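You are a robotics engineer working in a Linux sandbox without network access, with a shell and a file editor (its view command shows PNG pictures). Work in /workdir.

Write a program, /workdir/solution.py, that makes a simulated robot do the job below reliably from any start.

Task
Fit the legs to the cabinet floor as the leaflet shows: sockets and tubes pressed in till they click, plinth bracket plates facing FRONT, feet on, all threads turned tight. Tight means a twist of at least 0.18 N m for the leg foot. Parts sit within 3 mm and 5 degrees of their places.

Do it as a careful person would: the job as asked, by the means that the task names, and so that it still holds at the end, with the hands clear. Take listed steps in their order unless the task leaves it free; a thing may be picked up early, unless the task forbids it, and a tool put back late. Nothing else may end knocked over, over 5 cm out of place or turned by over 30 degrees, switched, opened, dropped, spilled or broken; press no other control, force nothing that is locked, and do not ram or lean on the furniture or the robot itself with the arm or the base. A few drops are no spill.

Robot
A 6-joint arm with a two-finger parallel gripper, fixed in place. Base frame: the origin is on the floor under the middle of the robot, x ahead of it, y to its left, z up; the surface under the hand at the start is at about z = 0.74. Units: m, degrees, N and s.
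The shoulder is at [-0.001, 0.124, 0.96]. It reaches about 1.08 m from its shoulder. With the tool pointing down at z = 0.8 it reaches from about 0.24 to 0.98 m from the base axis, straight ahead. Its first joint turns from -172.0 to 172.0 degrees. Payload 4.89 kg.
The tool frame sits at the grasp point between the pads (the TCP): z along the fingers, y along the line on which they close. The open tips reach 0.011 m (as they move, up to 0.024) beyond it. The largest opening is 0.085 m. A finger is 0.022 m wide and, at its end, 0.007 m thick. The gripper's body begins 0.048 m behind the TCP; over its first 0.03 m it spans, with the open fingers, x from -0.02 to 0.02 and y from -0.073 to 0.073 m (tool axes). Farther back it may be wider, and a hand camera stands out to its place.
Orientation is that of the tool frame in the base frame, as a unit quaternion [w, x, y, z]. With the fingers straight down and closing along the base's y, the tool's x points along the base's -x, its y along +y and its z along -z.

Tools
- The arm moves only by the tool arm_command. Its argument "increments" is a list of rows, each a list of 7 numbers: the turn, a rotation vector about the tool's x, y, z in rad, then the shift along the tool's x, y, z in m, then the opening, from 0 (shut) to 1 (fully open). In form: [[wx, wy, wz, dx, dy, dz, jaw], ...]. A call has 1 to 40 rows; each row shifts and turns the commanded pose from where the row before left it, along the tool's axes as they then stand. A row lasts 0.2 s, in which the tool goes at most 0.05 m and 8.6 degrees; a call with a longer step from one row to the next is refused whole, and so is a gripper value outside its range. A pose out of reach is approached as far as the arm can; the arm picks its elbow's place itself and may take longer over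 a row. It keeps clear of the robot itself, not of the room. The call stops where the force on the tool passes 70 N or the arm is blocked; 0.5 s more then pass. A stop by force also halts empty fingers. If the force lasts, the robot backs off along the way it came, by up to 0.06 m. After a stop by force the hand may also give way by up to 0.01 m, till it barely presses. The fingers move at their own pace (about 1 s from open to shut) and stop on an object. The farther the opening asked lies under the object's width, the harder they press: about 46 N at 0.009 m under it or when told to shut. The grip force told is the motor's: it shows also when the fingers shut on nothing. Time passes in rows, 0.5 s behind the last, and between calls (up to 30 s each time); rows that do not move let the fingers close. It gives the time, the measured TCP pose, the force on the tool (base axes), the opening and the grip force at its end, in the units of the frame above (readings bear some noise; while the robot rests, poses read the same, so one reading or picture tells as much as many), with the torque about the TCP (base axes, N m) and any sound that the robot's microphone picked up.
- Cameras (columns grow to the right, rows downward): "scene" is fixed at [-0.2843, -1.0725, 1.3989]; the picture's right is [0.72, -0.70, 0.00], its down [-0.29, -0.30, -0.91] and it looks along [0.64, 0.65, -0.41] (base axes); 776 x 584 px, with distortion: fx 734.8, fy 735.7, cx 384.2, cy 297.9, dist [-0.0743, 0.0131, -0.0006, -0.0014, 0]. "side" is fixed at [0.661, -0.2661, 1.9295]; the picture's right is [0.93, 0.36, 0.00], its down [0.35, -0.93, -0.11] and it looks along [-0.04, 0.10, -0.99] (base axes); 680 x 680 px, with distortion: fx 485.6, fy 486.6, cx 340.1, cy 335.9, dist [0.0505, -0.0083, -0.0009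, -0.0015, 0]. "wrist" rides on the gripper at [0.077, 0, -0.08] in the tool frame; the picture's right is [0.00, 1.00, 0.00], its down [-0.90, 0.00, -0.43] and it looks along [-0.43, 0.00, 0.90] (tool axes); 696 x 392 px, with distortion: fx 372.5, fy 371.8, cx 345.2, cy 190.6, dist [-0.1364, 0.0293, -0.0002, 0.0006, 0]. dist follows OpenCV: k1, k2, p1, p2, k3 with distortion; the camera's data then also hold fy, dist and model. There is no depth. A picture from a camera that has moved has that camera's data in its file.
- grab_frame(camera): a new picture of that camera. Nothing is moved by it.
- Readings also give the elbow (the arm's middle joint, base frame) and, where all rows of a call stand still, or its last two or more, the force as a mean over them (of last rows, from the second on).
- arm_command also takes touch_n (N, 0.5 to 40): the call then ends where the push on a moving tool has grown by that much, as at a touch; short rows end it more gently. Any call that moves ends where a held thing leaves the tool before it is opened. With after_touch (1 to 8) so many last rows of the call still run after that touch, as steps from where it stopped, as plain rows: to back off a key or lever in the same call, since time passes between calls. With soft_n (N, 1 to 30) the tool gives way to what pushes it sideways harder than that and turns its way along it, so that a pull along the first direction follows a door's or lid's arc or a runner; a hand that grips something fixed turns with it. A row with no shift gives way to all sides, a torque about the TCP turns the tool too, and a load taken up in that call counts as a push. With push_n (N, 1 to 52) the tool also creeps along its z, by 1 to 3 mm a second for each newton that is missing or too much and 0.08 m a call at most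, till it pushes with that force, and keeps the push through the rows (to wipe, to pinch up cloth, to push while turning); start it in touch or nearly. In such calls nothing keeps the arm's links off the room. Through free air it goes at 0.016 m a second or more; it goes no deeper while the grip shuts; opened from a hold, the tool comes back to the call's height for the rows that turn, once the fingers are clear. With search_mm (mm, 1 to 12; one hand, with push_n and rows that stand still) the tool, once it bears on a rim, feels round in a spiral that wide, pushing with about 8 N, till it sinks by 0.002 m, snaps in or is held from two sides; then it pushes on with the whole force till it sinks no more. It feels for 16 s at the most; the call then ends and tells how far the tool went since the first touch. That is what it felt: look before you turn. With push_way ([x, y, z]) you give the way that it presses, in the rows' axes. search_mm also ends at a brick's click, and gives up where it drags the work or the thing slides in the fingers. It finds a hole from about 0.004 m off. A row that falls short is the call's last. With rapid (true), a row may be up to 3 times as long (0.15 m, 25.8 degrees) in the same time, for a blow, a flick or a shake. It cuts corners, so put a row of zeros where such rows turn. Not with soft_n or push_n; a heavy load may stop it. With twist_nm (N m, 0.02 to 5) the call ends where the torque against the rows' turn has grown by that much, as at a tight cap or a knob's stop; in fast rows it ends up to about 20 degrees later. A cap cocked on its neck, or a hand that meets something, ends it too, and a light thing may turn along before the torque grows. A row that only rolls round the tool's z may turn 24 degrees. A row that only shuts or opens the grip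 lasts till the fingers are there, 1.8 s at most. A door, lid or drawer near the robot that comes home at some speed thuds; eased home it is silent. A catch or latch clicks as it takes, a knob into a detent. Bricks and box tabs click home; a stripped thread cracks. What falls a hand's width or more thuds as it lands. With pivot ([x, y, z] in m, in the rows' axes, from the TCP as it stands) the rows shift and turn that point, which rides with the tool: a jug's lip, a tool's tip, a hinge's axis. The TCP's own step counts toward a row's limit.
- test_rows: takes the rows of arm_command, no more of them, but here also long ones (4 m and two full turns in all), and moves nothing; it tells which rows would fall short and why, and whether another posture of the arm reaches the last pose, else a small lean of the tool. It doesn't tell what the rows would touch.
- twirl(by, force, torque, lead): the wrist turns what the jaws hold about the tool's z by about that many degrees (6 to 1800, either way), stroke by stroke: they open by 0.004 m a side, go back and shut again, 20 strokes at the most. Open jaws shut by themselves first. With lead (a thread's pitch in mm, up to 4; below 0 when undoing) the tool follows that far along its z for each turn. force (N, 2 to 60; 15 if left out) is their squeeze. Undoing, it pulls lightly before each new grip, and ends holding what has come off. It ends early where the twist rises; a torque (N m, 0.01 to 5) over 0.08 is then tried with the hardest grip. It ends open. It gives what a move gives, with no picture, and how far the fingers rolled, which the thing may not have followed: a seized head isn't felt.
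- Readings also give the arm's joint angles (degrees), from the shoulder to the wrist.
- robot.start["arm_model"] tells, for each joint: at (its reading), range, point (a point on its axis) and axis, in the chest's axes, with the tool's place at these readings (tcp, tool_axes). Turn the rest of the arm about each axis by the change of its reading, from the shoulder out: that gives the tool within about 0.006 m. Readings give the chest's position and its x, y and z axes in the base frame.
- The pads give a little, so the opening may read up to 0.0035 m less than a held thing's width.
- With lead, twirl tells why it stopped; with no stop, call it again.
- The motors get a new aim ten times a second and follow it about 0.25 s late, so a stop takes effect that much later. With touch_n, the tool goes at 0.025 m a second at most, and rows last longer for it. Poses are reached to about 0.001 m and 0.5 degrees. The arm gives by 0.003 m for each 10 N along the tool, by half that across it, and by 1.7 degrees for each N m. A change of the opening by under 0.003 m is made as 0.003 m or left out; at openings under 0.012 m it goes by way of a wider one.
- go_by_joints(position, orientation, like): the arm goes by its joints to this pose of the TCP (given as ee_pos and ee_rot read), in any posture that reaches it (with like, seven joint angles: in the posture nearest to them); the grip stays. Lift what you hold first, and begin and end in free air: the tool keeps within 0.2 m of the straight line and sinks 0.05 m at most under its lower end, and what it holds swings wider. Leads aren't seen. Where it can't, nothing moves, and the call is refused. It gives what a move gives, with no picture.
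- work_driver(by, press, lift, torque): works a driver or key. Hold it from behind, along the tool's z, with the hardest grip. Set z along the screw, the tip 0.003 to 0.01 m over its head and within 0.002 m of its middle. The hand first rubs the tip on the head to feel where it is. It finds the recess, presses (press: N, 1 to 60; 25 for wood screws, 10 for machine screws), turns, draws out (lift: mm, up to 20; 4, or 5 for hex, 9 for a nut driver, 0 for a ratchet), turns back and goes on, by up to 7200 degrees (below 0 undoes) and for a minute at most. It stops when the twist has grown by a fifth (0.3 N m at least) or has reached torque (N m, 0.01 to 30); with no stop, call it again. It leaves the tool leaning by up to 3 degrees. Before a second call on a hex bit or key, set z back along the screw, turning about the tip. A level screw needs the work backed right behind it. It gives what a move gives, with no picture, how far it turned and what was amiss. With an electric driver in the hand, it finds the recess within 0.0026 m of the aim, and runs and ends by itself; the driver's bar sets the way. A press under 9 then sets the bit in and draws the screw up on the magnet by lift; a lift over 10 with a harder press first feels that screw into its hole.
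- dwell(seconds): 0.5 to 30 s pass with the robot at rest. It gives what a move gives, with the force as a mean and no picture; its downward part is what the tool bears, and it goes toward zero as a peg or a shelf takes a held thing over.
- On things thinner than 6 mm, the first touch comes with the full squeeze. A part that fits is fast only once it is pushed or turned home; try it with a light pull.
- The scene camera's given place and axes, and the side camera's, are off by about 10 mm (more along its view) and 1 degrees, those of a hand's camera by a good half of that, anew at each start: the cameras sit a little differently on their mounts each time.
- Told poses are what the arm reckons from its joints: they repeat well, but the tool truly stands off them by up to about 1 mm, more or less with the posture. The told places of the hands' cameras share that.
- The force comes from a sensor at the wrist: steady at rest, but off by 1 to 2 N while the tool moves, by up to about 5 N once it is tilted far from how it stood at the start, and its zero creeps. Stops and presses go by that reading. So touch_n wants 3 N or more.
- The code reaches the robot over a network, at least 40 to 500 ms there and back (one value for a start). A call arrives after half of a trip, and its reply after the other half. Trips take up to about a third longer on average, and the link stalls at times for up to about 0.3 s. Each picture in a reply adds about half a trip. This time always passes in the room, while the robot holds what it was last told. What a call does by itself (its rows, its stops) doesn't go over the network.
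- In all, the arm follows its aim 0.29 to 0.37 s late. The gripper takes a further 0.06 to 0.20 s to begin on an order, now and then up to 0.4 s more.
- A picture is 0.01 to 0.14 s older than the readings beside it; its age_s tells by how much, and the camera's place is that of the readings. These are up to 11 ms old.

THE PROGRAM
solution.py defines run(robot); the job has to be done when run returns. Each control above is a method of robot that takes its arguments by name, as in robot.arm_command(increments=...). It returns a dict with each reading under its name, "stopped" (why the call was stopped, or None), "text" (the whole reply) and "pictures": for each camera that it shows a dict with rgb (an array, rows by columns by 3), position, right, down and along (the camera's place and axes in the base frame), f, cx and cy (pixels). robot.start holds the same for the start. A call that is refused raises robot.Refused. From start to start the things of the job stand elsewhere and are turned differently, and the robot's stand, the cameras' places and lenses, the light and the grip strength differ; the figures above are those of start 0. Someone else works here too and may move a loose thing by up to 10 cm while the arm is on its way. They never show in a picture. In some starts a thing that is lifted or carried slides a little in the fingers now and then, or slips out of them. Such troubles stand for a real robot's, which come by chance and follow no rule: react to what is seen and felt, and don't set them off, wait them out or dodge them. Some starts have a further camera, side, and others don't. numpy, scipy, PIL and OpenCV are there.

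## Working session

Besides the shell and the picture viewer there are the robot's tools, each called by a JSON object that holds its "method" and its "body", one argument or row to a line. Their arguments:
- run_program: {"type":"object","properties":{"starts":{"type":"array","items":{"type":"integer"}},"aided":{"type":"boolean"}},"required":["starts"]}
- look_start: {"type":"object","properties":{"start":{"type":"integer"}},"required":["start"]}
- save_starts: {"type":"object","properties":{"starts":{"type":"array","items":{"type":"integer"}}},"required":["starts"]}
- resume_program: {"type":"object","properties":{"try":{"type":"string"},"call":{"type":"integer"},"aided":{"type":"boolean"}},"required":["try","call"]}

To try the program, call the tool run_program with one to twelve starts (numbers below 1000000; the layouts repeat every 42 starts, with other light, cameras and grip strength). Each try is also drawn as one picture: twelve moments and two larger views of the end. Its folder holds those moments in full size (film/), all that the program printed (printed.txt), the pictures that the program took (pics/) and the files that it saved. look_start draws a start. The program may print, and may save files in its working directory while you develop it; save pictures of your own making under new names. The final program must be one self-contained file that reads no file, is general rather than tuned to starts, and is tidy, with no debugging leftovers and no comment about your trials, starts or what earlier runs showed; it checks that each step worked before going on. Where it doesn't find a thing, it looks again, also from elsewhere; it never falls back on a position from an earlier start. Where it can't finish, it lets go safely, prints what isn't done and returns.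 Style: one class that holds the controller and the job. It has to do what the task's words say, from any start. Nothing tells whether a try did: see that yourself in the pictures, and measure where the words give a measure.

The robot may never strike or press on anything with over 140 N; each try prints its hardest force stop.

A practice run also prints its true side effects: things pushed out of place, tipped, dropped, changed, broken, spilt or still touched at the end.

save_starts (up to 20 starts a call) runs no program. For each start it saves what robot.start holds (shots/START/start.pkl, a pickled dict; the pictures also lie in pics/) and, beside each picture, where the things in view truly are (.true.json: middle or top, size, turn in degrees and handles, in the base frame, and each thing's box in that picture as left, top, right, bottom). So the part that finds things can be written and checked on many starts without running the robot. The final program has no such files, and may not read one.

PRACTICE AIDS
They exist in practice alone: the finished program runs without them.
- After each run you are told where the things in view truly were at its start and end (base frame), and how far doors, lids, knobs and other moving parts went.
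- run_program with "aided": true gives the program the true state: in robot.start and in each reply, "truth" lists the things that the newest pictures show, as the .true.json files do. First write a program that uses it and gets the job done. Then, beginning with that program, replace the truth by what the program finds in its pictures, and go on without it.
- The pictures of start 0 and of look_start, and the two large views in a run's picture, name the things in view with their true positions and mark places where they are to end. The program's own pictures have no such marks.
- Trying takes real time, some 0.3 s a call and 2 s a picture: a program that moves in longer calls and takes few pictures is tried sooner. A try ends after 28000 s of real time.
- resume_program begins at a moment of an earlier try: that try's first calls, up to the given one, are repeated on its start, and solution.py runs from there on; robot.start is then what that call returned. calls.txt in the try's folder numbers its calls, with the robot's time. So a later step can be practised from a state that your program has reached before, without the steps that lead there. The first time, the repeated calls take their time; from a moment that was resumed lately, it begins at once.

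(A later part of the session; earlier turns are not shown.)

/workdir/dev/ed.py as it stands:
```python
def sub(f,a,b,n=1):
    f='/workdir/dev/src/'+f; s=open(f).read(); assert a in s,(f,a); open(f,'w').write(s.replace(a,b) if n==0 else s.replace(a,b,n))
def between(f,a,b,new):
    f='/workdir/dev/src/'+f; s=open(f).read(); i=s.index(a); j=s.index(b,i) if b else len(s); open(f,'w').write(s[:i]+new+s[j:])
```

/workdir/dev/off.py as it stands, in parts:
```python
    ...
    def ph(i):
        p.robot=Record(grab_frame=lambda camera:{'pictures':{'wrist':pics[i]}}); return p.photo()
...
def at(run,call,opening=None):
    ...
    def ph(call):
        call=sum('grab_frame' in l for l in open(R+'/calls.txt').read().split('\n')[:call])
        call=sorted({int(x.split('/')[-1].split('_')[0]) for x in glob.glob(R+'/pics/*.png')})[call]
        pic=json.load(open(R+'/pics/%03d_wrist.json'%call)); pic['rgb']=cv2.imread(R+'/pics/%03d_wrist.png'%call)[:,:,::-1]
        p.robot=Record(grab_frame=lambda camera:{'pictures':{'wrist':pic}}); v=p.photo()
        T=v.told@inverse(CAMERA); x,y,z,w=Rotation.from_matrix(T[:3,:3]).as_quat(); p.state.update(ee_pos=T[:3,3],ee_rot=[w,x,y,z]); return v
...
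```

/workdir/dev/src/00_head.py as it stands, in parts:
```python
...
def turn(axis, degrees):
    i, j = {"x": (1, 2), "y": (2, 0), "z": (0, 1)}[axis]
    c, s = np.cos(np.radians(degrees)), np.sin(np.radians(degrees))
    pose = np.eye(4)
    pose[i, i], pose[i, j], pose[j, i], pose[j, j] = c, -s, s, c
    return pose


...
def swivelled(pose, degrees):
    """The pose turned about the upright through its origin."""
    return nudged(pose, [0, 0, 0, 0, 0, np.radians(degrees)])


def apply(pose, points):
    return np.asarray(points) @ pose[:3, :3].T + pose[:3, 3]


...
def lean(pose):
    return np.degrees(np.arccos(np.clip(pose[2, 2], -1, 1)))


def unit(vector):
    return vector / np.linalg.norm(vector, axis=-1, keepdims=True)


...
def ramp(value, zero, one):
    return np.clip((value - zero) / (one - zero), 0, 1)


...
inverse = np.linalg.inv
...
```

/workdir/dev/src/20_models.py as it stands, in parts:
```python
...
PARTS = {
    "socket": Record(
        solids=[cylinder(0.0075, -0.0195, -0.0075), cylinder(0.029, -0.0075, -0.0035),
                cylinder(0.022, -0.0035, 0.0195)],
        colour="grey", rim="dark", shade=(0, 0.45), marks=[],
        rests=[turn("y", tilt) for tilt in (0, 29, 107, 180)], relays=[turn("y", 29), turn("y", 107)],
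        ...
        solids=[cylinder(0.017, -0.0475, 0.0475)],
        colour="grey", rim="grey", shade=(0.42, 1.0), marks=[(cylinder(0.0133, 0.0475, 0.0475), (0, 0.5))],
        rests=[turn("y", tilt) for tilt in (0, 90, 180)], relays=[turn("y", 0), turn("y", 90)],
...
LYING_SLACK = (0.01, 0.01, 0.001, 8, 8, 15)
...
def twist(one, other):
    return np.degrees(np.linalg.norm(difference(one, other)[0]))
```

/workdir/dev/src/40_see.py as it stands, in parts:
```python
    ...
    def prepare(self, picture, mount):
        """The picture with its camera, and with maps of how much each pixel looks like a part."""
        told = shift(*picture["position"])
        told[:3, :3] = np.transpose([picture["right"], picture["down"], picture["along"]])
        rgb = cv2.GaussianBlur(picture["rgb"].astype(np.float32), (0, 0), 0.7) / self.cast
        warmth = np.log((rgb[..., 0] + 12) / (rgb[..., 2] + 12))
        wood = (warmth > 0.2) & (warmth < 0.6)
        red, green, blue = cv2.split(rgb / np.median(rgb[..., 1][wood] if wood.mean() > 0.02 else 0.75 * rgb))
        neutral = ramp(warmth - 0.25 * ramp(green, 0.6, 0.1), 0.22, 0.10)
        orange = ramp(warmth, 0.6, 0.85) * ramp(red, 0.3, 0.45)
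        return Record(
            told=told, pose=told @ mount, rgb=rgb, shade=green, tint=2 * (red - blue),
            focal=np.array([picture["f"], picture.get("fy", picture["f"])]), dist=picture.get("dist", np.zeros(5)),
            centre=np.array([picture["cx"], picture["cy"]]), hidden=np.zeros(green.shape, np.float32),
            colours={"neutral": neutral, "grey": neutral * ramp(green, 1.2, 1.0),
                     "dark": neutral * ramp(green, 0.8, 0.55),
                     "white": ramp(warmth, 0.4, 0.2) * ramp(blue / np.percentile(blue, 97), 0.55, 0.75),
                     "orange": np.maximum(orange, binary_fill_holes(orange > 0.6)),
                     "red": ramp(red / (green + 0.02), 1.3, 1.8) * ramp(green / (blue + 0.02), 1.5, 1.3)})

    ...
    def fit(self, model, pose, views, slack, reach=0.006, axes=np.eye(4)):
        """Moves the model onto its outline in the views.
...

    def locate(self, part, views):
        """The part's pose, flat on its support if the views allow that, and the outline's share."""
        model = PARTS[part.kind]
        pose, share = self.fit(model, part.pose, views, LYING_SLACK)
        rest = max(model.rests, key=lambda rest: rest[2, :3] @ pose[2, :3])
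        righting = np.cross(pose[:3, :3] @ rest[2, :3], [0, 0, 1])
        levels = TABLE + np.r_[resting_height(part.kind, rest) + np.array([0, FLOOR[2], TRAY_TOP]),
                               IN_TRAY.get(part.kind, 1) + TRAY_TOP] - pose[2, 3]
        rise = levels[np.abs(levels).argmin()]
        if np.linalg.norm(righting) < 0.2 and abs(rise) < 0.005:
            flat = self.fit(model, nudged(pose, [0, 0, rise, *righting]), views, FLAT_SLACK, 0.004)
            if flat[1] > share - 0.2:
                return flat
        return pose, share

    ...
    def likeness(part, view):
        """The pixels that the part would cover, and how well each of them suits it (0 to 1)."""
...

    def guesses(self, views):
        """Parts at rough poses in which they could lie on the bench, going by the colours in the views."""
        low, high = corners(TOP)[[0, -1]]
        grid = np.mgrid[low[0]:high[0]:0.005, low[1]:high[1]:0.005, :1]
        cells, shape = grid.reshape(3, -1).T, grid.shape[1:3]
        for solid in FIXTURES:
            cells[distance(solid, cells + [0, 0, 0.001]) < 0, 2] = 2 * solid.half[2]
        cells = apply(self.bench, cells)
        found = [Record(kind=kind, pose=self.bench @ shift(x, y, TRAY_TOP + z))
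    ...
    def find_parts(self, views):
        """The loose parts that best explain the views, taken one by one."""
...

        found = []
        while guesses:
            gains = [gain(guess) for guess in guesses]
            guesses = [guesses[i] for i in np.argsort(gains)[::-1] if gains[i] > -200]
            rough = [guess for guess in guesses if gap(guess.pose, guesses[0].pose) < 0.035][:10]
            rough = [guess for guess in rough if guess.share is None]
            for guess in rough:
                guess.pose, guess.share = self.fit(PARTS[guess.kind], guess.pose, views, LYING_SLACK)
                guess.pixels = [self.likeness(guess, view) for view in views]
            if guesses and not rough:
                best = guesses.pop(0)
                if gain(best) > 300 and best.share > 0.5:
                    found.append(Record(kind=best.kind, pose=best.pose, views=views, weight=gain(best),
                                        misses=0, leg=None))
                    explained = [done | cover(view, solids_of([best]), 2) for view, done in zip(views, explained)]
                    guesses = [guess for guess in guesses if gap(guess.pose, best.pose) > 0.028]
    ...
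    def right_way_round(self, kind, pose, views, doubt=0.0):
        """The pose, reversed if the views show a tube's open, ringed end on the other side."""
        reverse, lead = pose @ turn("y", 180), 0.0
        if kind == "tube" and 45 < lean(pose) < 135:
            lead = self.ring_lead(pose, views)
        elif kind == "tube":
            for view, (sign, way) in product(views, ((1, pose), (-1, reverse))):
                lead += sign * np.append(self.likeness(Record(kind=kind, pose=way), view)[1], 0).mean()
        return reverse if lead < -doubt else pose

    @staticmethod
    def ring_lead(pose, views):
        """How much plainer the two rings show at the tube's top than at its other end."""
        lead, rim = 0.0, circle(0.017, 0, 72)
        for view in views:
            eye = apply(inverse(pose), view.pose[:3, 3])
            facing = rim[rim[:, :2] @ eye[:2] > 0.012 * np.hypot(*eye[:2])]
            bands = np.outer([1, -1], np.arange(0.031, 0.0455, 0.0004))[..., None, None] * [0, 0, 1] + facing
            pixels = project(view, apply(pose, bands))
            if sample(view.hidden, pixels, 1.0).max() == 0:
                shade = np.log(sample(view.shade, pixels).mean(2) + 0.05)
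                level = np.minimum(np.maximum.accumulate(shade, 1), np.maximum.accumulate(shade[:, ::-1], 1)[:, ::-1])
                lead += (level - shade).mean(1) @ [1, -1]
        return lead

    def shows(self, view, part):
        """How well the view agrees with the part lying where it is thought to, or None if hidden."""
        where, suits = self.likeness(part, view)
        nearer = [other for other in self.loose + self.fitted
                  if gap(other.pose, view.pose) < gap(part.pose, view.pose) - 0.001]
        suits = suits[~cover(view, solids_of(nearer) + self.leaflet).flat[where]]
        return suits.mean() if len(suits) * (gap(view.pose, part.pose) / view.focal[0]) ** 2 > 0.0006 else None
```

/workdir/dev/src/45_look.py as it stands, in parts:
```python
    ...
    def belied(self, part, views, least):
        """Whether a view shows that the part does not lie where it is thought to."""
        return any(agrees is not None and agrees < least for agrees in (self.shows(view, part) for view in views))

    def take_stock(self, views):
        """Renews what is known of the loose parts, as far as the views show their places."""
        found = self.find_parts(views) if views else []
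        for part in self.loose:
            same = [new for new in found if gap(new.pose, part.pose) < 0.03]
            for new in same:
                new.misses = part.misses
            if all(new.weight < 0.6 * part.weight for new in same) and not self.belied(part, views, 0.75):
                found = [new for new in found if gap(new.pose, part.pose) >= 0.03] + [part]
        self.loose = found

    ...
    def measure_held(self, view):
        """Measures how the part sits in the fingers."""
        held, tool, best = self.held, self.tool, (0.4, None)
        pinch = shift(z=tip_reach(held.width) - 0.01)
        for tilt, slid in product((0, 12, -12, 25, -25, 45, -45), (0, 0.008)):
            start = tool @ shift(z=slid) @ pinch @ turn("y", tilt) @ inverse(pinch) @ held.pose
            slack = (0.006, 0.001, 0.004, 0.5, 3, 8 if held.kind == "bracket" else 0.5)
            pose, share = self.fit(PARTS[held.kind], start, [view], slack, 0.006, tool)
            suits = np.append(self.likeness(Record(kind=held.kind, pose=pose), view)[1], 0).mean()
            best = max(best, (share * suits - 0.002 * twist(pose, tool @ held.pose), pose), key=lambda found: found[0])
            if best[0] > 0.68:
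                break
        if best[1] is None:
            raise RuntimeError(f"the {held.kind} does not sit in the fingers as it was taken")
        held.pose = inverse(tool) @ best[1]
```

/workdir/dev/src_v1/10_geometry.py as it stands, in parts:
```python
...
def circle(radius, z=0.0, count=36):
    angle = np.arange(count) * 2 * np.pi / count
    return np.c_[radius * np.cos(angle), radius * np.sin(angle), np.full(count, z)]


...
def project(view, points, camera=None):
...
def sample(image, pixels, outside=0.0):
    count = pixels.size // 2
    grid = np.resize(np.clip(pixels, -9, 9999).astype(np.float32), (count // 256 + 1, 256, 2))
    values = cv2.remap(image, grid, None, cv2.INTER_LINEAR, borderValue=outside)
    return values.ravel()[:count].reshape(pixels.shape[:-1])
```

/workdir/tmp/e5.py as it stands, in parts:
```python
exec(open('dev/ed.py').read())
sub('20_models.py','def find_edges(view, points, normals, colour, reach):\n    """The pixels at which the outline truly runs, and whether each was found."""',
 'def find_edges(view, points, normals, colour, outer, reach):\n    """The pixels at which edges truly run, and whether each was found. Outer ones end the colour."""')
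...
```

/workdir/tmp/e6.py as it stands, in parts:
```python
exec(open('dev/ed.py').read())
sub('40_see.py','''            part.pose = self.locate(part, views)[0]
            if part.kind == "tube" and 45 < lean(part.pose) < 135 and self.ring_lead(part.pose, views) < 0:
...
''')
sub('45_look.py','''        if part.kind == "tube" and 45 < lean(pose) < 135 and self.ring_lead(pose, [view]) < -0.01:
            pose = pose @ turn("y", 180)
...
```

View /workdir/tmp/m.png

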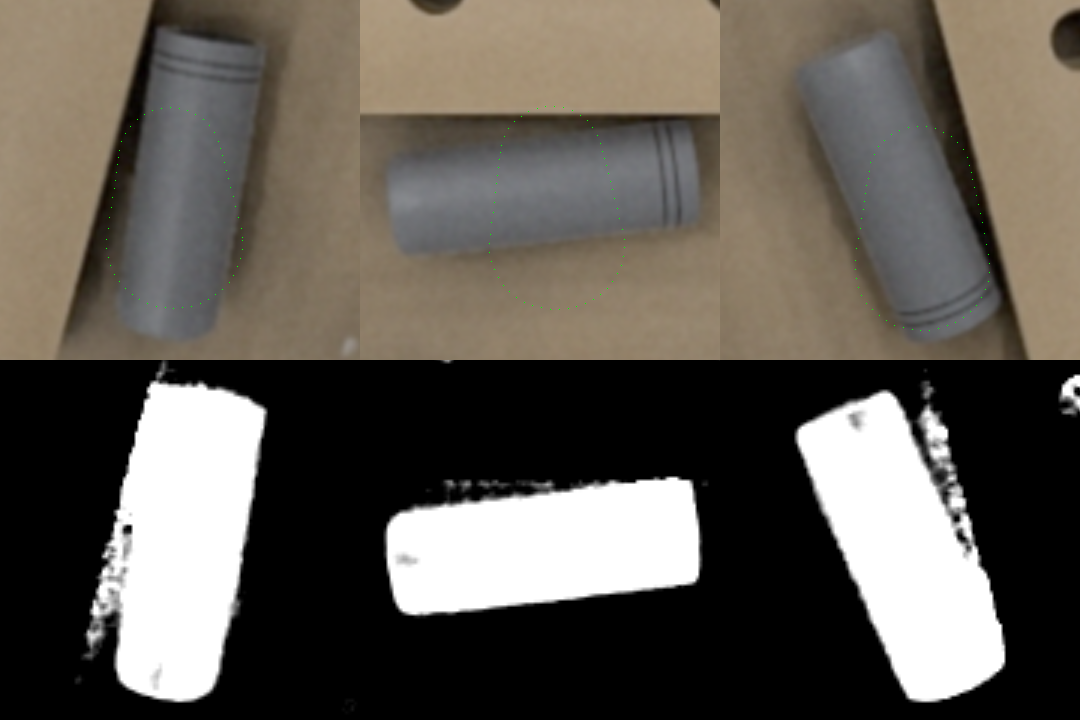

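```bash
cd /workdir && cat > tmp/e7.py <<'E'
exec(open('dev/ed.py').read())
sub('20_models.py','rim="grey"','rim="mid"')
sub('40_see.py','''                     "dark": neutral * ramp(green, 0.8, 0.55),
''','''                     "mid": neutral * ramp(green, 1.2, 1.0) * ramp(green, 0.2, 0.4),
                     "dark": neutral * ramp(green, 0.8, 0.55),
''')
sub('40_see.py','''    def locate(self''','''    def fit_loose(self, part, views):
        """Fits a part that lies about, starting also from other headings if its outline is poorly met."""
        pose, share = self.fit(PARTS[part.kind], part.pose, views, LYING_SLACK)
        for yaw in (7, -7) if part.kind == "bracket" or 20 < lean(pose) < 160 else ():
            if 0.3 < share < 0.8:
                other = self.fit(PARTS[part.kind], swivelled(part.pose, yaw), views, LYING_SLACK)
                pose, share = max((pose, share), other, key=lambda found: found[1])
        return pose, share

    def locate(self''')
sub('40_see.py','pose, share = self.fit(model, part.pose, views, LYING_SLACK)','pose, share = self.fit_loose(part, views)')
sub('40_see.py','self.fit(PARTS[guess.kind], guess.pose, views, LYING_SLACK)','self.fit_loose(guess, views)')
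between('40_see.py','        reverse, lead = pose @','        return reverse if','''        if kind != "tube":
            return pose
        reverse, lead = pose @ turn("y", 180), 0.0
        for view in views:
            if abs(unit(view.pose[:3, 3] - pose[:3, 3]) @ pose[:3, 2]) < 0.75:
                lead += self.ring_lead(pose, view)
            else:
                lead += self.mean_likeness(kind, pose, view) - self.mean_likeness(kind, reverse, view)
''')
between('40_see.py','    def ring_lead','    def shows','''    def ring_lead(pose, view):
        """How much plainer the two rings show at the tube's top than at its other end."""
        rim, eye = circle(0.017, 0, 72), apply(inverse(pose), view.pose[:3, 3])
        near_side = rim[rim[:, :2] @ eye[:2] > 0.012 * np.hypot(*eye[:2])]
        bands = np.outer([1, -1], np.arange(0.031, 0.0455, 0.0004))[..., None, None] * [0, 0, 1] + near_side
        pixels = project(view, apply(pose, bands))
        if sample(view.hidden, pixels, 1.0).any():
            return 0.0
        shade = np.log(sample(view.shade, pixels).mean(2) + 0.05)
        level = np.minimum(np.maximum.accumulate(shade, 1), np.maximum.accumulate(shade[:, ::-1], 1)[:, ::-1])
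        return (level - shade).mean(1) @ [1, -1]

''')
sub('40_see.py','''    def guesses(self''','''    def mean_likeness(self, kind, pose, view):
        return np.append(self.likeness(Record(kind=kind, pose=pose), view)[1], 0).mean()

    def guesses(self''')
sub('45_look.py','''            suits = np.append(self.likeness(Record(kind=held.kind, pose=pose), view)[1], 0).mean()
            best = max(best, (share * suits - 0.002 * twist(pose, tool @ held.pose), pose), key=lambda found: found[0])
''','''            score = share * self.mean_likeness(held.kind, pose, view) - 0.002 * twist(pose, tool @ held.pose)
            best = max(best, (score, pose), key=lambda found: found[0])
''')
sub('45_look.py','''            if all(new.weight < 0.6 * part.weight for new in same) and not self.belied(part, views, 0.75):
''','''            best = max((new.weight for new in same), default=0)
            if best < 0.6 * part.weight and not self.belied(part, views, 0.75):
''')
E
python3 tmp/e7.py; cat > tmp/c4.py <<'E'
exec(open('dev/off.py').read())
def stocks(run):
    cs=[int(f.split('/')[-1][1:5]) for f in sorted(glob.glob(f'runs/{run}/d*_stock.jpg'))]
    for l in open(f'runs/{run}/log.txt'):
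        if l.startswith('stock'):
            n=int(l.split()[1]); yield cs[:n],l; cs=cs[n:]
run=sys.argv[1]
for i,(cs,l) in enumerate(stocks(run)):
    if str(i) not in sys.argv[2:]: continue
    p=at(run,max(cs[-1],40)); p.state['opening']=.085; V=[p.ph(c) for c in cs]; p.loose=[]; t=time.time(); F=p.find_parts(V)
    print(i,cs[0],'%.0fs'%(time.time()-t),' '.join('%s%d(%d,%d)%d' % (q.kind[0], lean(q.pose), *(apply(inverse(p.bench), q.pose[:3, 3])[:2] * 1e3), q.weight) for q in sorted(F, key=lambda p: p.kind)))
E
python3 tmp/c4.py 014_start13 0 1 2 7 8 9 10 11
```

```text
0 17 19s b0(113,-241)1705 b0(69,-373)1513 f0(197,-300)1562 f0(121,-472)1757 f66(-178,-356)1028 f0(-235,-107)1014 s0(-14,365)1959 s0(-14,275)1903 s0(-105,365)1822 s0(-105,275)1648 t89(92,346)2511 t90(160,400)2854 t0(65,220)1047 t0(157,237)1200
1 129 21s b0(113,-241)1712 b0(69,-373)1499 f0(197,-300)1560 f0(121,-472)1702 f66(-178,-356)1108 f0(-235,-107)1143 s0(-105,275)1671 t89(92,346)2636 t90(160,400)2902 t0(65,220)1096 t0(157,237)1253
2 214 21s b0(113,-241)1774 b0(69,-372)1505 f0(197,-300)1600 f0(121,-472)1662 f66(-177,-356)1087 f0(-235,-107)1136 t89(59,304)2872 t89(90,380)2683 t90(158,417)2555
7 375 20s b0(113,-241)1737 b0(69,-372)1445 f0(197,-300)1614 f0(121,-472)1683 f66(-178,-356)1013 f0(-235,-107)1144 t89(51,307)2804
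8 396 2s t90(51,307)2839
9 402 18s b0(113,-241)1752 b0(69,-372)1526 f0(197,-300)1537 f0(121,-472)1750 f66(-178,-355)994 f0(-235,-107)1121 t89(51,307)2875
10 422 2s t89(51,307)2707
11 432 2s t89(51,307)2728
```

```bash
cd /workdir && ls dev/src && wc -l dev/src/* && cat dev/build.sh && cat dev/src/00_head* dev/src/10_geometry* dev/src/20_models*
```

```text
00_head.py
10_geometry.py
20_models.py
30_move.py
40_see.py
45_look.py
50_plan.py
60_handle.py
70_job.py
80_run.py
90_debug.py
  100 dev/src/00_head.py
  145 dev/src/10_geometry.py
  188 dev/src/20_models.py
  119 dev/src/30_move.py
  302 dev/src/40_see.py
  115 dev/src/45_look.py
   99 dev/src/50_plan.py
  109 dev/src/60_handle.py
  181 dev/src/70_job.py
    4 dev/src/80_run.py
   92 dev/src/90_debug.py
 1454 total
#!/bin/bash
# build.sh [final | state.pkl]
cd /workdir
if [ "$1" = final ]; then cat dev/src/[0-8]*.py > solution.py; else cat dev/src/[0-7]*.py dev/src/90_debug.py > solution.py
[ -n "$1" ] && echo "RESUME = '$(base64 -w0 $1)'" >> solution.py; fi
python3 -c "import ast;ast.parse(open('solution.py').read())"; wc -l solution.py
"""Fits sockets, tubes, plinth brackets and feet to a cabinet floor.

Poses are 4 x 4 matrices in the base frame. The bench frame lies on the table under the middle
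of the cabinet floor, with x pointing away from FRONT. A part's z is its axis, upward as fitted.
"""
from functools import lru_cache
from itertools import product
from types import SimpleNamespace as Record

import cv2
import numpy as np
from scipy.ndimage import binary_fill_holes, gaussian_filter1d
from scipy.optimize import least_squares
from scipy.spatial.transform import Rotation

TABLE = 0.74
FLOOR = np.array([0.280, 0.364, 0.018])
HOLES = [(0.09, 0.135), (0.09, -0.135), (-0.08, 0.135), (-0.08, -0.135)]
FRONT_LEGS = (2, 3)
TRAYS = [(-0.06, 0.32), (-0.06, -0.32)]

SHOULDER = np.array([0.06, 0.0, 0.96])
UPPER_ARM, FOREARM, SIDE_STEP, WRIST, HAND = 0.425, 0.392, 0.134, 0.100, 0.242
JOINT_LOW = np.radians([-165, -85, 8, -60, 14, -173])
JOINT_HIGH = np.radians([165, 110, 158, 265, 166, 173])
DOWN = np.diag([-1.0, 1.0, -1.0, 1.0])
FULL_OPEN = 0.085
GIVE = np.array([0.00015, 0.00015, 0.00028])


def shift(x=0.0, y=0.0, z=0.0):
    pose = np.eye(4)
    pose[:3, 3] = x, y, z
    return pose


def turn(axis, degrees):
    i, j = {"x": (1, 2), "y": (2, 0), "z": (0, 1)}[axis]
    c, s = np.cos(np.radians(degrees)), np.sin(np.radians(degrees))
    pose = np.eye(4)
    pose[i, i], pose[i, j], pose[j, i], pose[j, j] = c, -s, s, c
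    return pose


def motion(vector):
    """The pose given by a shift and a rotation vector."""
    pose = shift(*vector[:3])
    pose[:3, :3] = cv2.Rodrigues(np.array(vector[3:6], float))[0]
    return pose


def nudged(pose, vector):
    """The pose shifted, and turned about its own origin, along the base's axes."""
    moved = pose.copy()
    moved[:3, :3] = motion(vector)[:3, :3] @ pose[:3, :3]
    moved[:3, 3] += vector[:3]
    return moved


def swivelled(pose, degrees):
    """The pose turned about the upright through its origin."""
    return nudged(pose, [0, 0, 0, 0, 0, np.radians(degrees)])


def apply(pose, points):
    return np.asarray(points) @ pose[:3, :3].T + pose[:3, 3]


def heading(pose, axis=0):
    return np.degrees(np.arctan2(pose[1, axis], pose[0, axis]))


def lean(pose):
    return np.degrees(np.arccos(np.clip(pose[2, 2], -1, 1)))


def unit(vector):
    return vector / np.linalg.norm(vector, axis=-1, keepdims=True)


def inward(point):
    """The level direction from the point to the arm's first axis."""
    return unit((SHOULDER - point) * [1, 1, 0])


def wrapped(degrees):
    return (degrees + 180) % 360 - 180


def ramp(value, zero, one):
    return np.clip((value - zero) / (one - zero), 0, 1)


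def levelled(pose):
    """The pose of a round part, turned about its axis so that its y lies level."""
    return shift(*pose[:3, 3]) @ turn("z", heading(pose, 2)) @ turn("y", lean(pose))


inverse = np.linalg.inv
CAMERA = shift(0.077, 0, -0.08) @ turn("y", -25.46) @ turn("z", 90)


# ---------------------------------------------------------------------------------- shapes

def box(x, y, z, frame=np.eye(4)):
    """A solid between these bounds of the frame."""
    bounds = np.array([x, y, z], float)
    half = np.ptp(bounds, axis=1) / 2
    return Record(pose=frame @ shift(*bounds.mean(1)), half=half, round=False,
                  points=half * list(product((-1, 1), repeat=3)))


def circle(radius, z=0.0, count=36):
    angle = np.arange(count) * 2 * np.pi / count
    return np.c_[radius * np.cos(angle), radius * np.sin(angle), np.full(count, z)]


def cylinder(radius, bottom, top, bottom_radius=None):
    solid = box((-radius, radius), (-radius, radius), (bottom, top))
    solid.points = np.vstack([circle(bottom_radius or radius, -solid.half[2]), circle(radius, solid.half[2])])
    solid.round = True
    return solid


def placed(solids, pose):
    return [Record(**{**vars(solid), "pose": pose @ solid.pose}) for solid in solids]


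def corners(solid):
    """The points whose convex hull is the solid."""
    return apply(solid.pose, solid.points)


def skin(solids, spacing):
    """Points spread over the surfaces of the solids."""
    found = []
    for solid in solids:
        x, y, z = (np.linspace(-half, half, int(2 * half / spacing) + 2) for half in solid.half)
        points = np.array(list(product(x, y, z)))
        points = points[np.isclose(np.abs(points), solid.half).any(1)]
        if solid.round:
            points[:, :2] *= (np.abs(points[:, :2]).max(1) / (np.hypot(*points.T[:2]) + 1e-9))[:, None]
        found.append(apply(solid.pose, points))
    return np.vstack(found)


def distance(solid, points):
    """Signed distance of the points from the solid."""
    local = np.abs((points - solid.pose[:3, 3]) @ solid.pose[:3, :3])
    beyond = local - solid.half
    if solid.round:
        beyond = np.c_[np.hypot(local[:, 0], local[:, 1]) - solid.half[0], beyond[:, 2]]
    return np.linalg.norm(np.maximum(beyond, 0), axis=1) + np.minimum(beyond.max(1), 0)


def gathered(solids):
    """The solids with their bounding boxes."""
    bounds = np.array([(corners(solid).min(0), corners(solid).max(0)) for solid in solids])
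    return Record(solids=solids, low=bounds[:, 0], high=bounds[:, 1])


def balls(points, radius):
    return np.c_[points, np.full(len(points), radius)]


def clearance(things, body, pose=np.eye(4), enough=0.025):
    """How far a body made of balls stays from the gathered things."""
    points, radii = apply(pose, body[:, :3]), body[:, 3]
    reach = radii.max() + enough
    near = ((things.low < points.max(0) + reach) & (things.high > points.min(0) - reach)).all(1)
    return min([enough] + [(distance(things.solids[i], points) - radii).min() for i in np.flatnonzero(near)])


# ------------------------------------------------------------------------------ kinematics

def joints(pose, spare=0.0):
    """The joint angles for a tool pose, or None where they come nearer to their ends than spare."""
    x, y, z = pose[:3, 3] - HAND * pose[:3, 2] - SHOULDER
    if np.hypot(x, y) < 0.22:
        return None
    pan = np.arctan2(y, x) - np.arcsin(SIDE_STEP / np.hypot(x, y))
    m = turn("z", -np.degrees(pan)) @ pose @ DOWN
    pitch = np.arctan2(m[0, 2], m[2, 2])
    out = np.sqrt(x * x + y * y - SIDE_STEP ** 2) - WRIST * np.cos(pitch)
    up = z + WRIST * np.sin(pitch)
    bend = (out ** 2 + up ** 2 - UPPER_ARM ** 2 - FOREARM ** 2) / (2 * UPPER_ARM * FOREARM)
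    if abs(bend) > 1:
        return None
    elbow = np.arccos(bend)
    lift = np.arctan2(out, up) - np.arctan2(FOREARM * np.sin(elbow), UPPER_ARM + FOREARM * bend)
    q = np.array([pan, lift, elbow, lift + elbow - pitch,
                  np.arccos(np.clip(-m[1, 2], -1, 1)), -np.arctan2(m[1, 0], m[1, 1])])
    return q if (q >= JOINT_LOW + spare).all() and (q <= JOINT_HIGH - spare).all() else None


def arm_frames(q):
    """The frames of the elbow, the forearm's end and the tool."""
    pan, lift, bend, pitch, swing, roll = np.degrees(q)
    elbow = shift(*SHOULDER) @ turn("z", pan) @ turn("y", lift) @ shift(z=UPPER_ARM) @ turn("y", bend)
    wrist = elbow @ shift(z=FOREARM) @ turn("y", -pitch)
    tool = wrist @ shift(WRIST, SIDE_STEP) @ turn("x", 90 - swing) @ DOWN @ turn("z", roll) @ shift(z=HAND)
    return elbow, wrist, tool


def difference(start, end):
    """The turn and the shift from one pose to another, in the first one's axes."""
    step = inverse(start) @ end
    return Rotation.from_matrix(step[:3, :3]).as_rotvec(), step[:3, 3]


def line(start, end, step=0.04, degrees=8):
    """Poses along the straight way from start (left out) to end."""
    spin, way = difference(start, end)
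    count = int(max(np.linalg.norm(way) / step, np.degrees(np.linalg.norm(spin)) / degrees)) + 1
    return [start @ motion(np.r_[way, spin] * (i + 1) / count) for i in range(count)]


def swing(start, end):
    """Tool poses along the straight way in joint space from start (left out) to end."""
    count = int(np.abs(end - start) @ [24, 22, 14, 0, 0, 0] / 2 + np.abs(end - start)[3:].max() * 5) + 1
    poses = [arm_frames(start + (end - start) * i / count)[2] for i in range(count + 1)]
    while any(len(line(a, b, 0.046)) > 1 for a, b in zip(poses, poses[1:])):
        count += 1 + count // 8
        poses = [arm_frames(start + (end - start) * i / count)[2] for i in range(count + 1)]
    return poses[1:]


# -------------------------------------------------------------------------------- pictures

def project(view, points, camera=None):
    camera = view.pose if camera is None else camera
    local = (np.asarray(points, float) - camera[:3, 3]) @ camera[:3, :3]
    depth = np.maximum(local[..., 2], 0.005)
    x, y = local[..., 0] / depth, local[..., 1] / depth
    k1, k2, p1, p2, k3 = view.dist
    r = np.minimum(x * x + y * y, 2.0)
    gain = 1 + r * (k1 + r * (k2 + r * k3)) + 2 * (p1 * y + p2 * x).clip(-0.05, 0.05)
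    return np.stack([x * gain + p2 * r, y * gain + p1 * r], -1) * view.focal + view.centre


def sample(image, pixels, outside=0.0):
    count = pixels.size // 2
    grid = np.resize(np.clip(pixels, -9, 9999).astype(np.float32), (count // 256 + 1, 256, 2))
    values = cv2.remap(image, grid, None, cv2.INTER_LINEAR, borderValue=outside)
    return values.ravel()[:count].reshape(pixels.shape[:-1])


def hull(view, solid):
    """The solid's outline, anticlockwise in the picture's axes: points and their pixels."""
    points = corners(solid)
    pixels = project(view, points).astype(np.float32)
    order = cv2.convexHull(pixels, returnPoints=False).ravel()
    return points[order], pixels[order]


def paint(image, view, solids, value=1):
    for solid in solids:
        if apply(inverse(view.pose), solid.pose[:3, 3])[2] > 0.02:
            cv2.fillConvexPoly(image, (hull(view, solid)[1] * 8).astype(np.int32), value, shift=3)
    return image


def cover(view, solids, margin=0):
    """The pixels that the solids cover."""
    mask = paint(np.zeros(view.rgb.shape[:2], np.uint8), view, solids)
    return cv2.dilate(mask, np.ones((2 * margin + 1,) * 2, np.uint8)) > 0


def outline(view, solids, spacing=3.0):
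    """Points on the joint outline of the solids, with their outward normals in the picture."""
    hulls = [hull(view, solid) for solid in solids]
    found = []
    for index, (points, pixels) in enumerate(hulls):
        sides = np.roll(pixels, -1, 0) - pixels
        lengths = np.linalg.norm(sides, axis=1) + 1e-6
        along = np.r_[0, np.cumsum(lengths)]
        place = np.interp(np.arange(0.5, along[-1], max(spacing, along[-1] / 150)), along, np.arange(len(along)))
        side = np.minimum(place.astype(int), len(points) - 1)
        spots = points[side] + (np.roll(points, -1, 0) - points)[side] * (place - side)[:, None]
        normals = (sides[:, ::-1] * [1, -1] / lengths[:, None])[side]
        probes = project(view, spots) + 1.5 * normals
        free = np.ones(len(spots), bool)
        for _, other in hulls[:index] + hulls[index + 1:]:
            outward = (np.roll(other, -1, 0) - other)[:, ::-1] * [1, -1]
            free &= (probes @ outward.T > (other * outward).sum(1)).any(1)
        found.append(np.c_[spots, normals][free])
    found = np.vstack(found)
    return found[:, :3], found[:, 3:]


def find_edges(view, points, normals, colour, outer, reach):
    """The pixels at which edges truly run, and whether each was found. Outer ones end the colour."""
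    steps = np.arange(-reach - 3, reach + 3.1, 0.5)
    pixels = project(view, points)
    probes = pixels[:, None] + steps[:, None] * normals[:, None]
    rise = np.hypot(*(gaussian_filter1d(sample(image, probes), 1.5, axis=1, order=1)
                      for image in (view.shade, view.tint)))
    leaves = -gaussian_filter1d(sample(view.colours[colour], probes), 3.0, axis=1, order=1)
    leaves[outer:] = 0.05
    strength = np.sqrt(rise) * np.clip(leaves * 12, 0.15, 1) * np.exp(-0.5 * (steps / reach) ** 2)
    strength[sample(view.hidden, probes, 1.0) > 0] = 0
    rows, best = np.arange(len(points)), strength[:, 6:-6].argmax(1) + 6
    for _ in range(4):
        best += rise[rows[:, None], best[:, None] + [-1, 0, 1]].argmax(1) - 1
    before, peak, after = (rise[rows, best + k] for k in (-1, 0, 1))
    offset = steps[best] + 0.25 * np.clip((after - before) / (abs(2 * peak - before - after) + 1e-9), -1, 1)
    return pixels + offset[:, None] * normals, strength[rows, best] > 0.018


# --------------------------------------------------------------------- parts, bench and hand

# Each part has its origin on its axis at half height.
#   shade: its range of brightness beside the bench's wood; marks: discs of other shades on its top
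#   rests: how it can lie on the bench; relays: how it may be put down for a new grip
#   seat: height of its origin over the floor as fitted
#   entry, loose: how far over the seat it meets its mate, and where it is let go
#   holds: where it can be pinched, as (frame, width, turns of the hand about the frame's z, cost)
ANY_TURN = tuple(range(0, 360, 15))
PARTS = {
    "socket": Record(
        solids=[cylinder(0.0075, -0.0195, -0.0075), cylinder(0.029, -0.0075, -0.0035),
                cylinder(0.022, -0.0035, 0.0195)],
        colour="grey", rim="dark", shade=(0, 0.45), marks=[],
        rests=[turn("y", tilt) for tilt in (0, 29, 107, 180)], relays=[turn("y", 29), turn("y", 107)],
        top=0.0195, seat=0.0075, entry=0.012, loose=0.005,
        holds=[(shift(z=0.012), 0.044, ANY_TURN, 0), (shift(z=-0.0055), 0.058, ANY_TURN, 1)]),
    "tube": Record(
        solids=[cylinder(0.017, -0.0475, 0.0475)],
        colour="grey", rim="mid", shade=(0.42, 1.0), marks=[(cylinder(0.0133, 0.0475, 0.0475), (0, 0.5))],
        rests=[turn("y", tilt) for tilt in (0, 90, 180)], relays=[turn("y", 0), turn("y", 90)],
        top=0.0475, seat=0.0525, entry=0.022, loose=0.001,
        holds=[(shift(z=z), 0.034, ANY_TURN, 8 * abs(z - 0.022)) for z in (0.034, 0.022, 0.01, -0.004, -0.02, -0.034)]),
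    "bracket": Record(
        solids=[cylinder(0.022, -0.009, 0.009), box((-0.030, -0.020), (-0.0055, 0.0055), (-0.008, 0.008)),
                box((-0.033, -0.030), (-0.024, 0.024), (-0.0085, 0.0085))],
        colour="orange", rim="orange", shade=(0, 2), marks=[],
        rests=[turn("y", 0), turn("y", -90), turn("x", 90)], relays=[turn("y", 0)],
        top=0.009, seat=0.036, entry=0.073, loose=0.011,
        holds=[(shift(z=0.003), 0.044, (0, 180), 0), (shift(z=0.003), 0.044, (12, 168, 192, 348), 0.2),
               (shift(z=0.003), 0.044, (24, 156, 204, 336), 0.6), (shift(-0.0055, 0, 0.003), 0.055, (90, 270), 0.3)]),
    "foot": Record(
        solids=[cylinder(0.0105, -0.024, -0.002), cylinder(0.019, -0.002, 0.006),
                cylinder(0.0265, 0.006, 0.0122, 0.019), cylinder(0.027, 0.0122, 0.0226)],
        colour="grey", rim="dark", shade=(0.12, 0.55),
        marks=[(cylinder(0.022, 0.024, 0.024), (0.5, 1.1)), (cylinder(0.012, 0.024, 0.024), (0.2, 0.65))],
        rests=[turn("y", tilt) for tilt in (0, 66, 36, 180)], relays=[turn("y", tilt) for tilt in (0, 66, 80)],
        top=0.024, seat=0.1025, entry=0.0215, loose=0.0145,
        holds=[(shift(z=0.018), 0.054, ANY_TURN, 0), (shift(z=-0.016), 0.021, ANY_TURN, 2),
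               (shift(-0.004) @ turn("x", 90), 0.048, (0, 180), 1)]),
}
FLOOR_TOP = Record(solids=[box((-FLOOR[0] / 2, FLOOR[0] / 2), (-FLOOR[1] / 2, FLOOR[1] / 2), (0, 0))],
                   rim="white", marks=[], top=0)
STAND_OFF, LIFT, HOVER, RELEASE = 0.075, 0.03, 0.025, 0.01
PALM, TIP_SPREAD = 0.048, 0.036
PITCH, TIGHT, FIRM = 0.005, 0.22, 0.29
LYING_SLACK = (0.01, 0.01, 0.001, 8, 8, 15)
FLAT_SLACK = (0.005, 0.005, 0.0002, 0.05, 0.05, 10)
IN_TRAY = {"socket": 0.0075, "foot": 0.002}
TRAY_TOP = 0.026
BOARD = box((-FLOOR[0] / 2, FLOOR[0] / 2), (-FLOOR[1] / 2, FLOOR[1] / 2), (0, FLOOR[2]))
FIXTURES = [BOARD, box((-0.157, 0.157), (-0.04, 0.04), (0, 0.012)), box((-0.04, 0.04), (-0.199, 0.199), (0, 0.012)),
            *(box((x - 0.085, x + 0.085), (y - 0.085, y + 0.085), (0, TRAY_TOP)) for x, y in TRAYS)]
TRAY_HOLES = [(x + dx, y + dy) for x, y in TRAYS for dx, dy in product((-0.045, 0.045), repeat=2)]
TOP = box((-0.435, 0.465), (-0.65, 0.65), (-0.1, 0))
WALLS = [box((0.465, 0.8), (-2, 2), (-1, 2)), box((-2, 2), (0.68, 1), (-1, 2))]
SHEET = box((0, 0.297), (-0.21, 0.21), (-0.003, 0), turn("y", -63))
LEAFLET = [SHEET, box((0, 0.195), (-0.21, 0.21), (0, 0.004)),
           box((0.05, 0.2), (-0.19, 0.19), (-0.08, 0), turn("y", -63))]


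def tip_reach(opening):
    """How far the fingertips stand beyond the TCP."""
    return np.sqrt(0.05715 ** 2 - (opening / 2 - 0.0049) ** 2) - 0.0325


def fingers(opening):
    half, tip = opening / 2, tip_reach(opening)
    return [box((-width, width), side * (half + np.array(y)), z) for side in (-1, 1) for width, y, z in (
        (0.011, (0, 0.007), (tip - 0.038, tip)),
        (0.008, (0.007, 0.0135), (tip - 0.044, tip - 0.008)),
        (0.018, (0, 0.032), (tip - 0.075, tip - 0.043)))]


@lru_cache(maxsize=None)
def finger_balls(opening):
    palm = box((-0.02, 0.02), (-0.035, 0.035), (-0.06, -0.045))
    return balls(skin(fingers(opening) + [palm], 0.006), 0)


HAND_BALLS = balls(skin([
    cylinder(0.039, -0.16, -0.085), box((-0.02, 0.02), (-0.066, 0.066), (-0.105, -0.062)),
    box((0.03, 0.102), (-0.025, 0.025), (-0.14, -0.085)), box((-0.057, -0.03), (-0.017, 0.017), (-0.132, -0.085))
], 0.014), 0.005)


def arm_balls(q):
    elbow, wrist, tool = arm_frames(q)
    return balls(np.vstack([apply(frame, np.linspace(start, end, 8)) for frame, start, end in (
        (elbow, (0, 0, 0), (0, 0, FOREARM)), (wrist, (0, -0.03, 0), (0, SIDE_STEP, 0)),
        (wrist, (-0.03, SIDE_STEP, 0), (WRIST, SIDE_STEP, 0)), (tool, (0, 0, -HAND - 0.03), (0, 0, -0.18)))]), 0.06)


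@lru_cache(maxsize=None)
def grips(kind):
    """The ways to pinch a part: tool poses in its frame, their widths and how awkward they are."""
    found = []
    for frame, width, yaws, cost in PARTS[kind].holds:
        for tilt, (depth, more) in product(range(-170, 181, 10), ((0.012, 0), (0.008, 0.3), (0.004, 1.5))):
            pose = DOWN @ turn("y", tilt) @ shift(z=depth - tip_reach(width))
            found += [(frame @ turn("z", yaw) @ pose, width, cost + more) for yaw in yaws]
    return [np.array(column) for column in zip(*found)]


def facing(model, pose, view):
    """The marks on the part's top, if the view shows that side."""
    return model.marks if unit(apply(inverse(pose), view.pose[:3, 3]) - [0, 0, model.top])[2] > 0.2 else []


def resting_height(kind, pose):
    """How far the part's origin lies over its lowest point."""
    return pose[2, 3] - min(corners(solid)[:, 2].min() for solid in placed(PARTS[kind].solids, pose))


def solids_of(parts):
    return [solid for part in parts for solid in placed(PARTS[part.kind].solids, part.pose)]


def gap(one, other):
    return np.linalg.norm(one[:3, 3] - other[:3, 3])


def twist(one, other):
    return np.degrees(np.linalg.norm(difference(one, other)[0]))
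```

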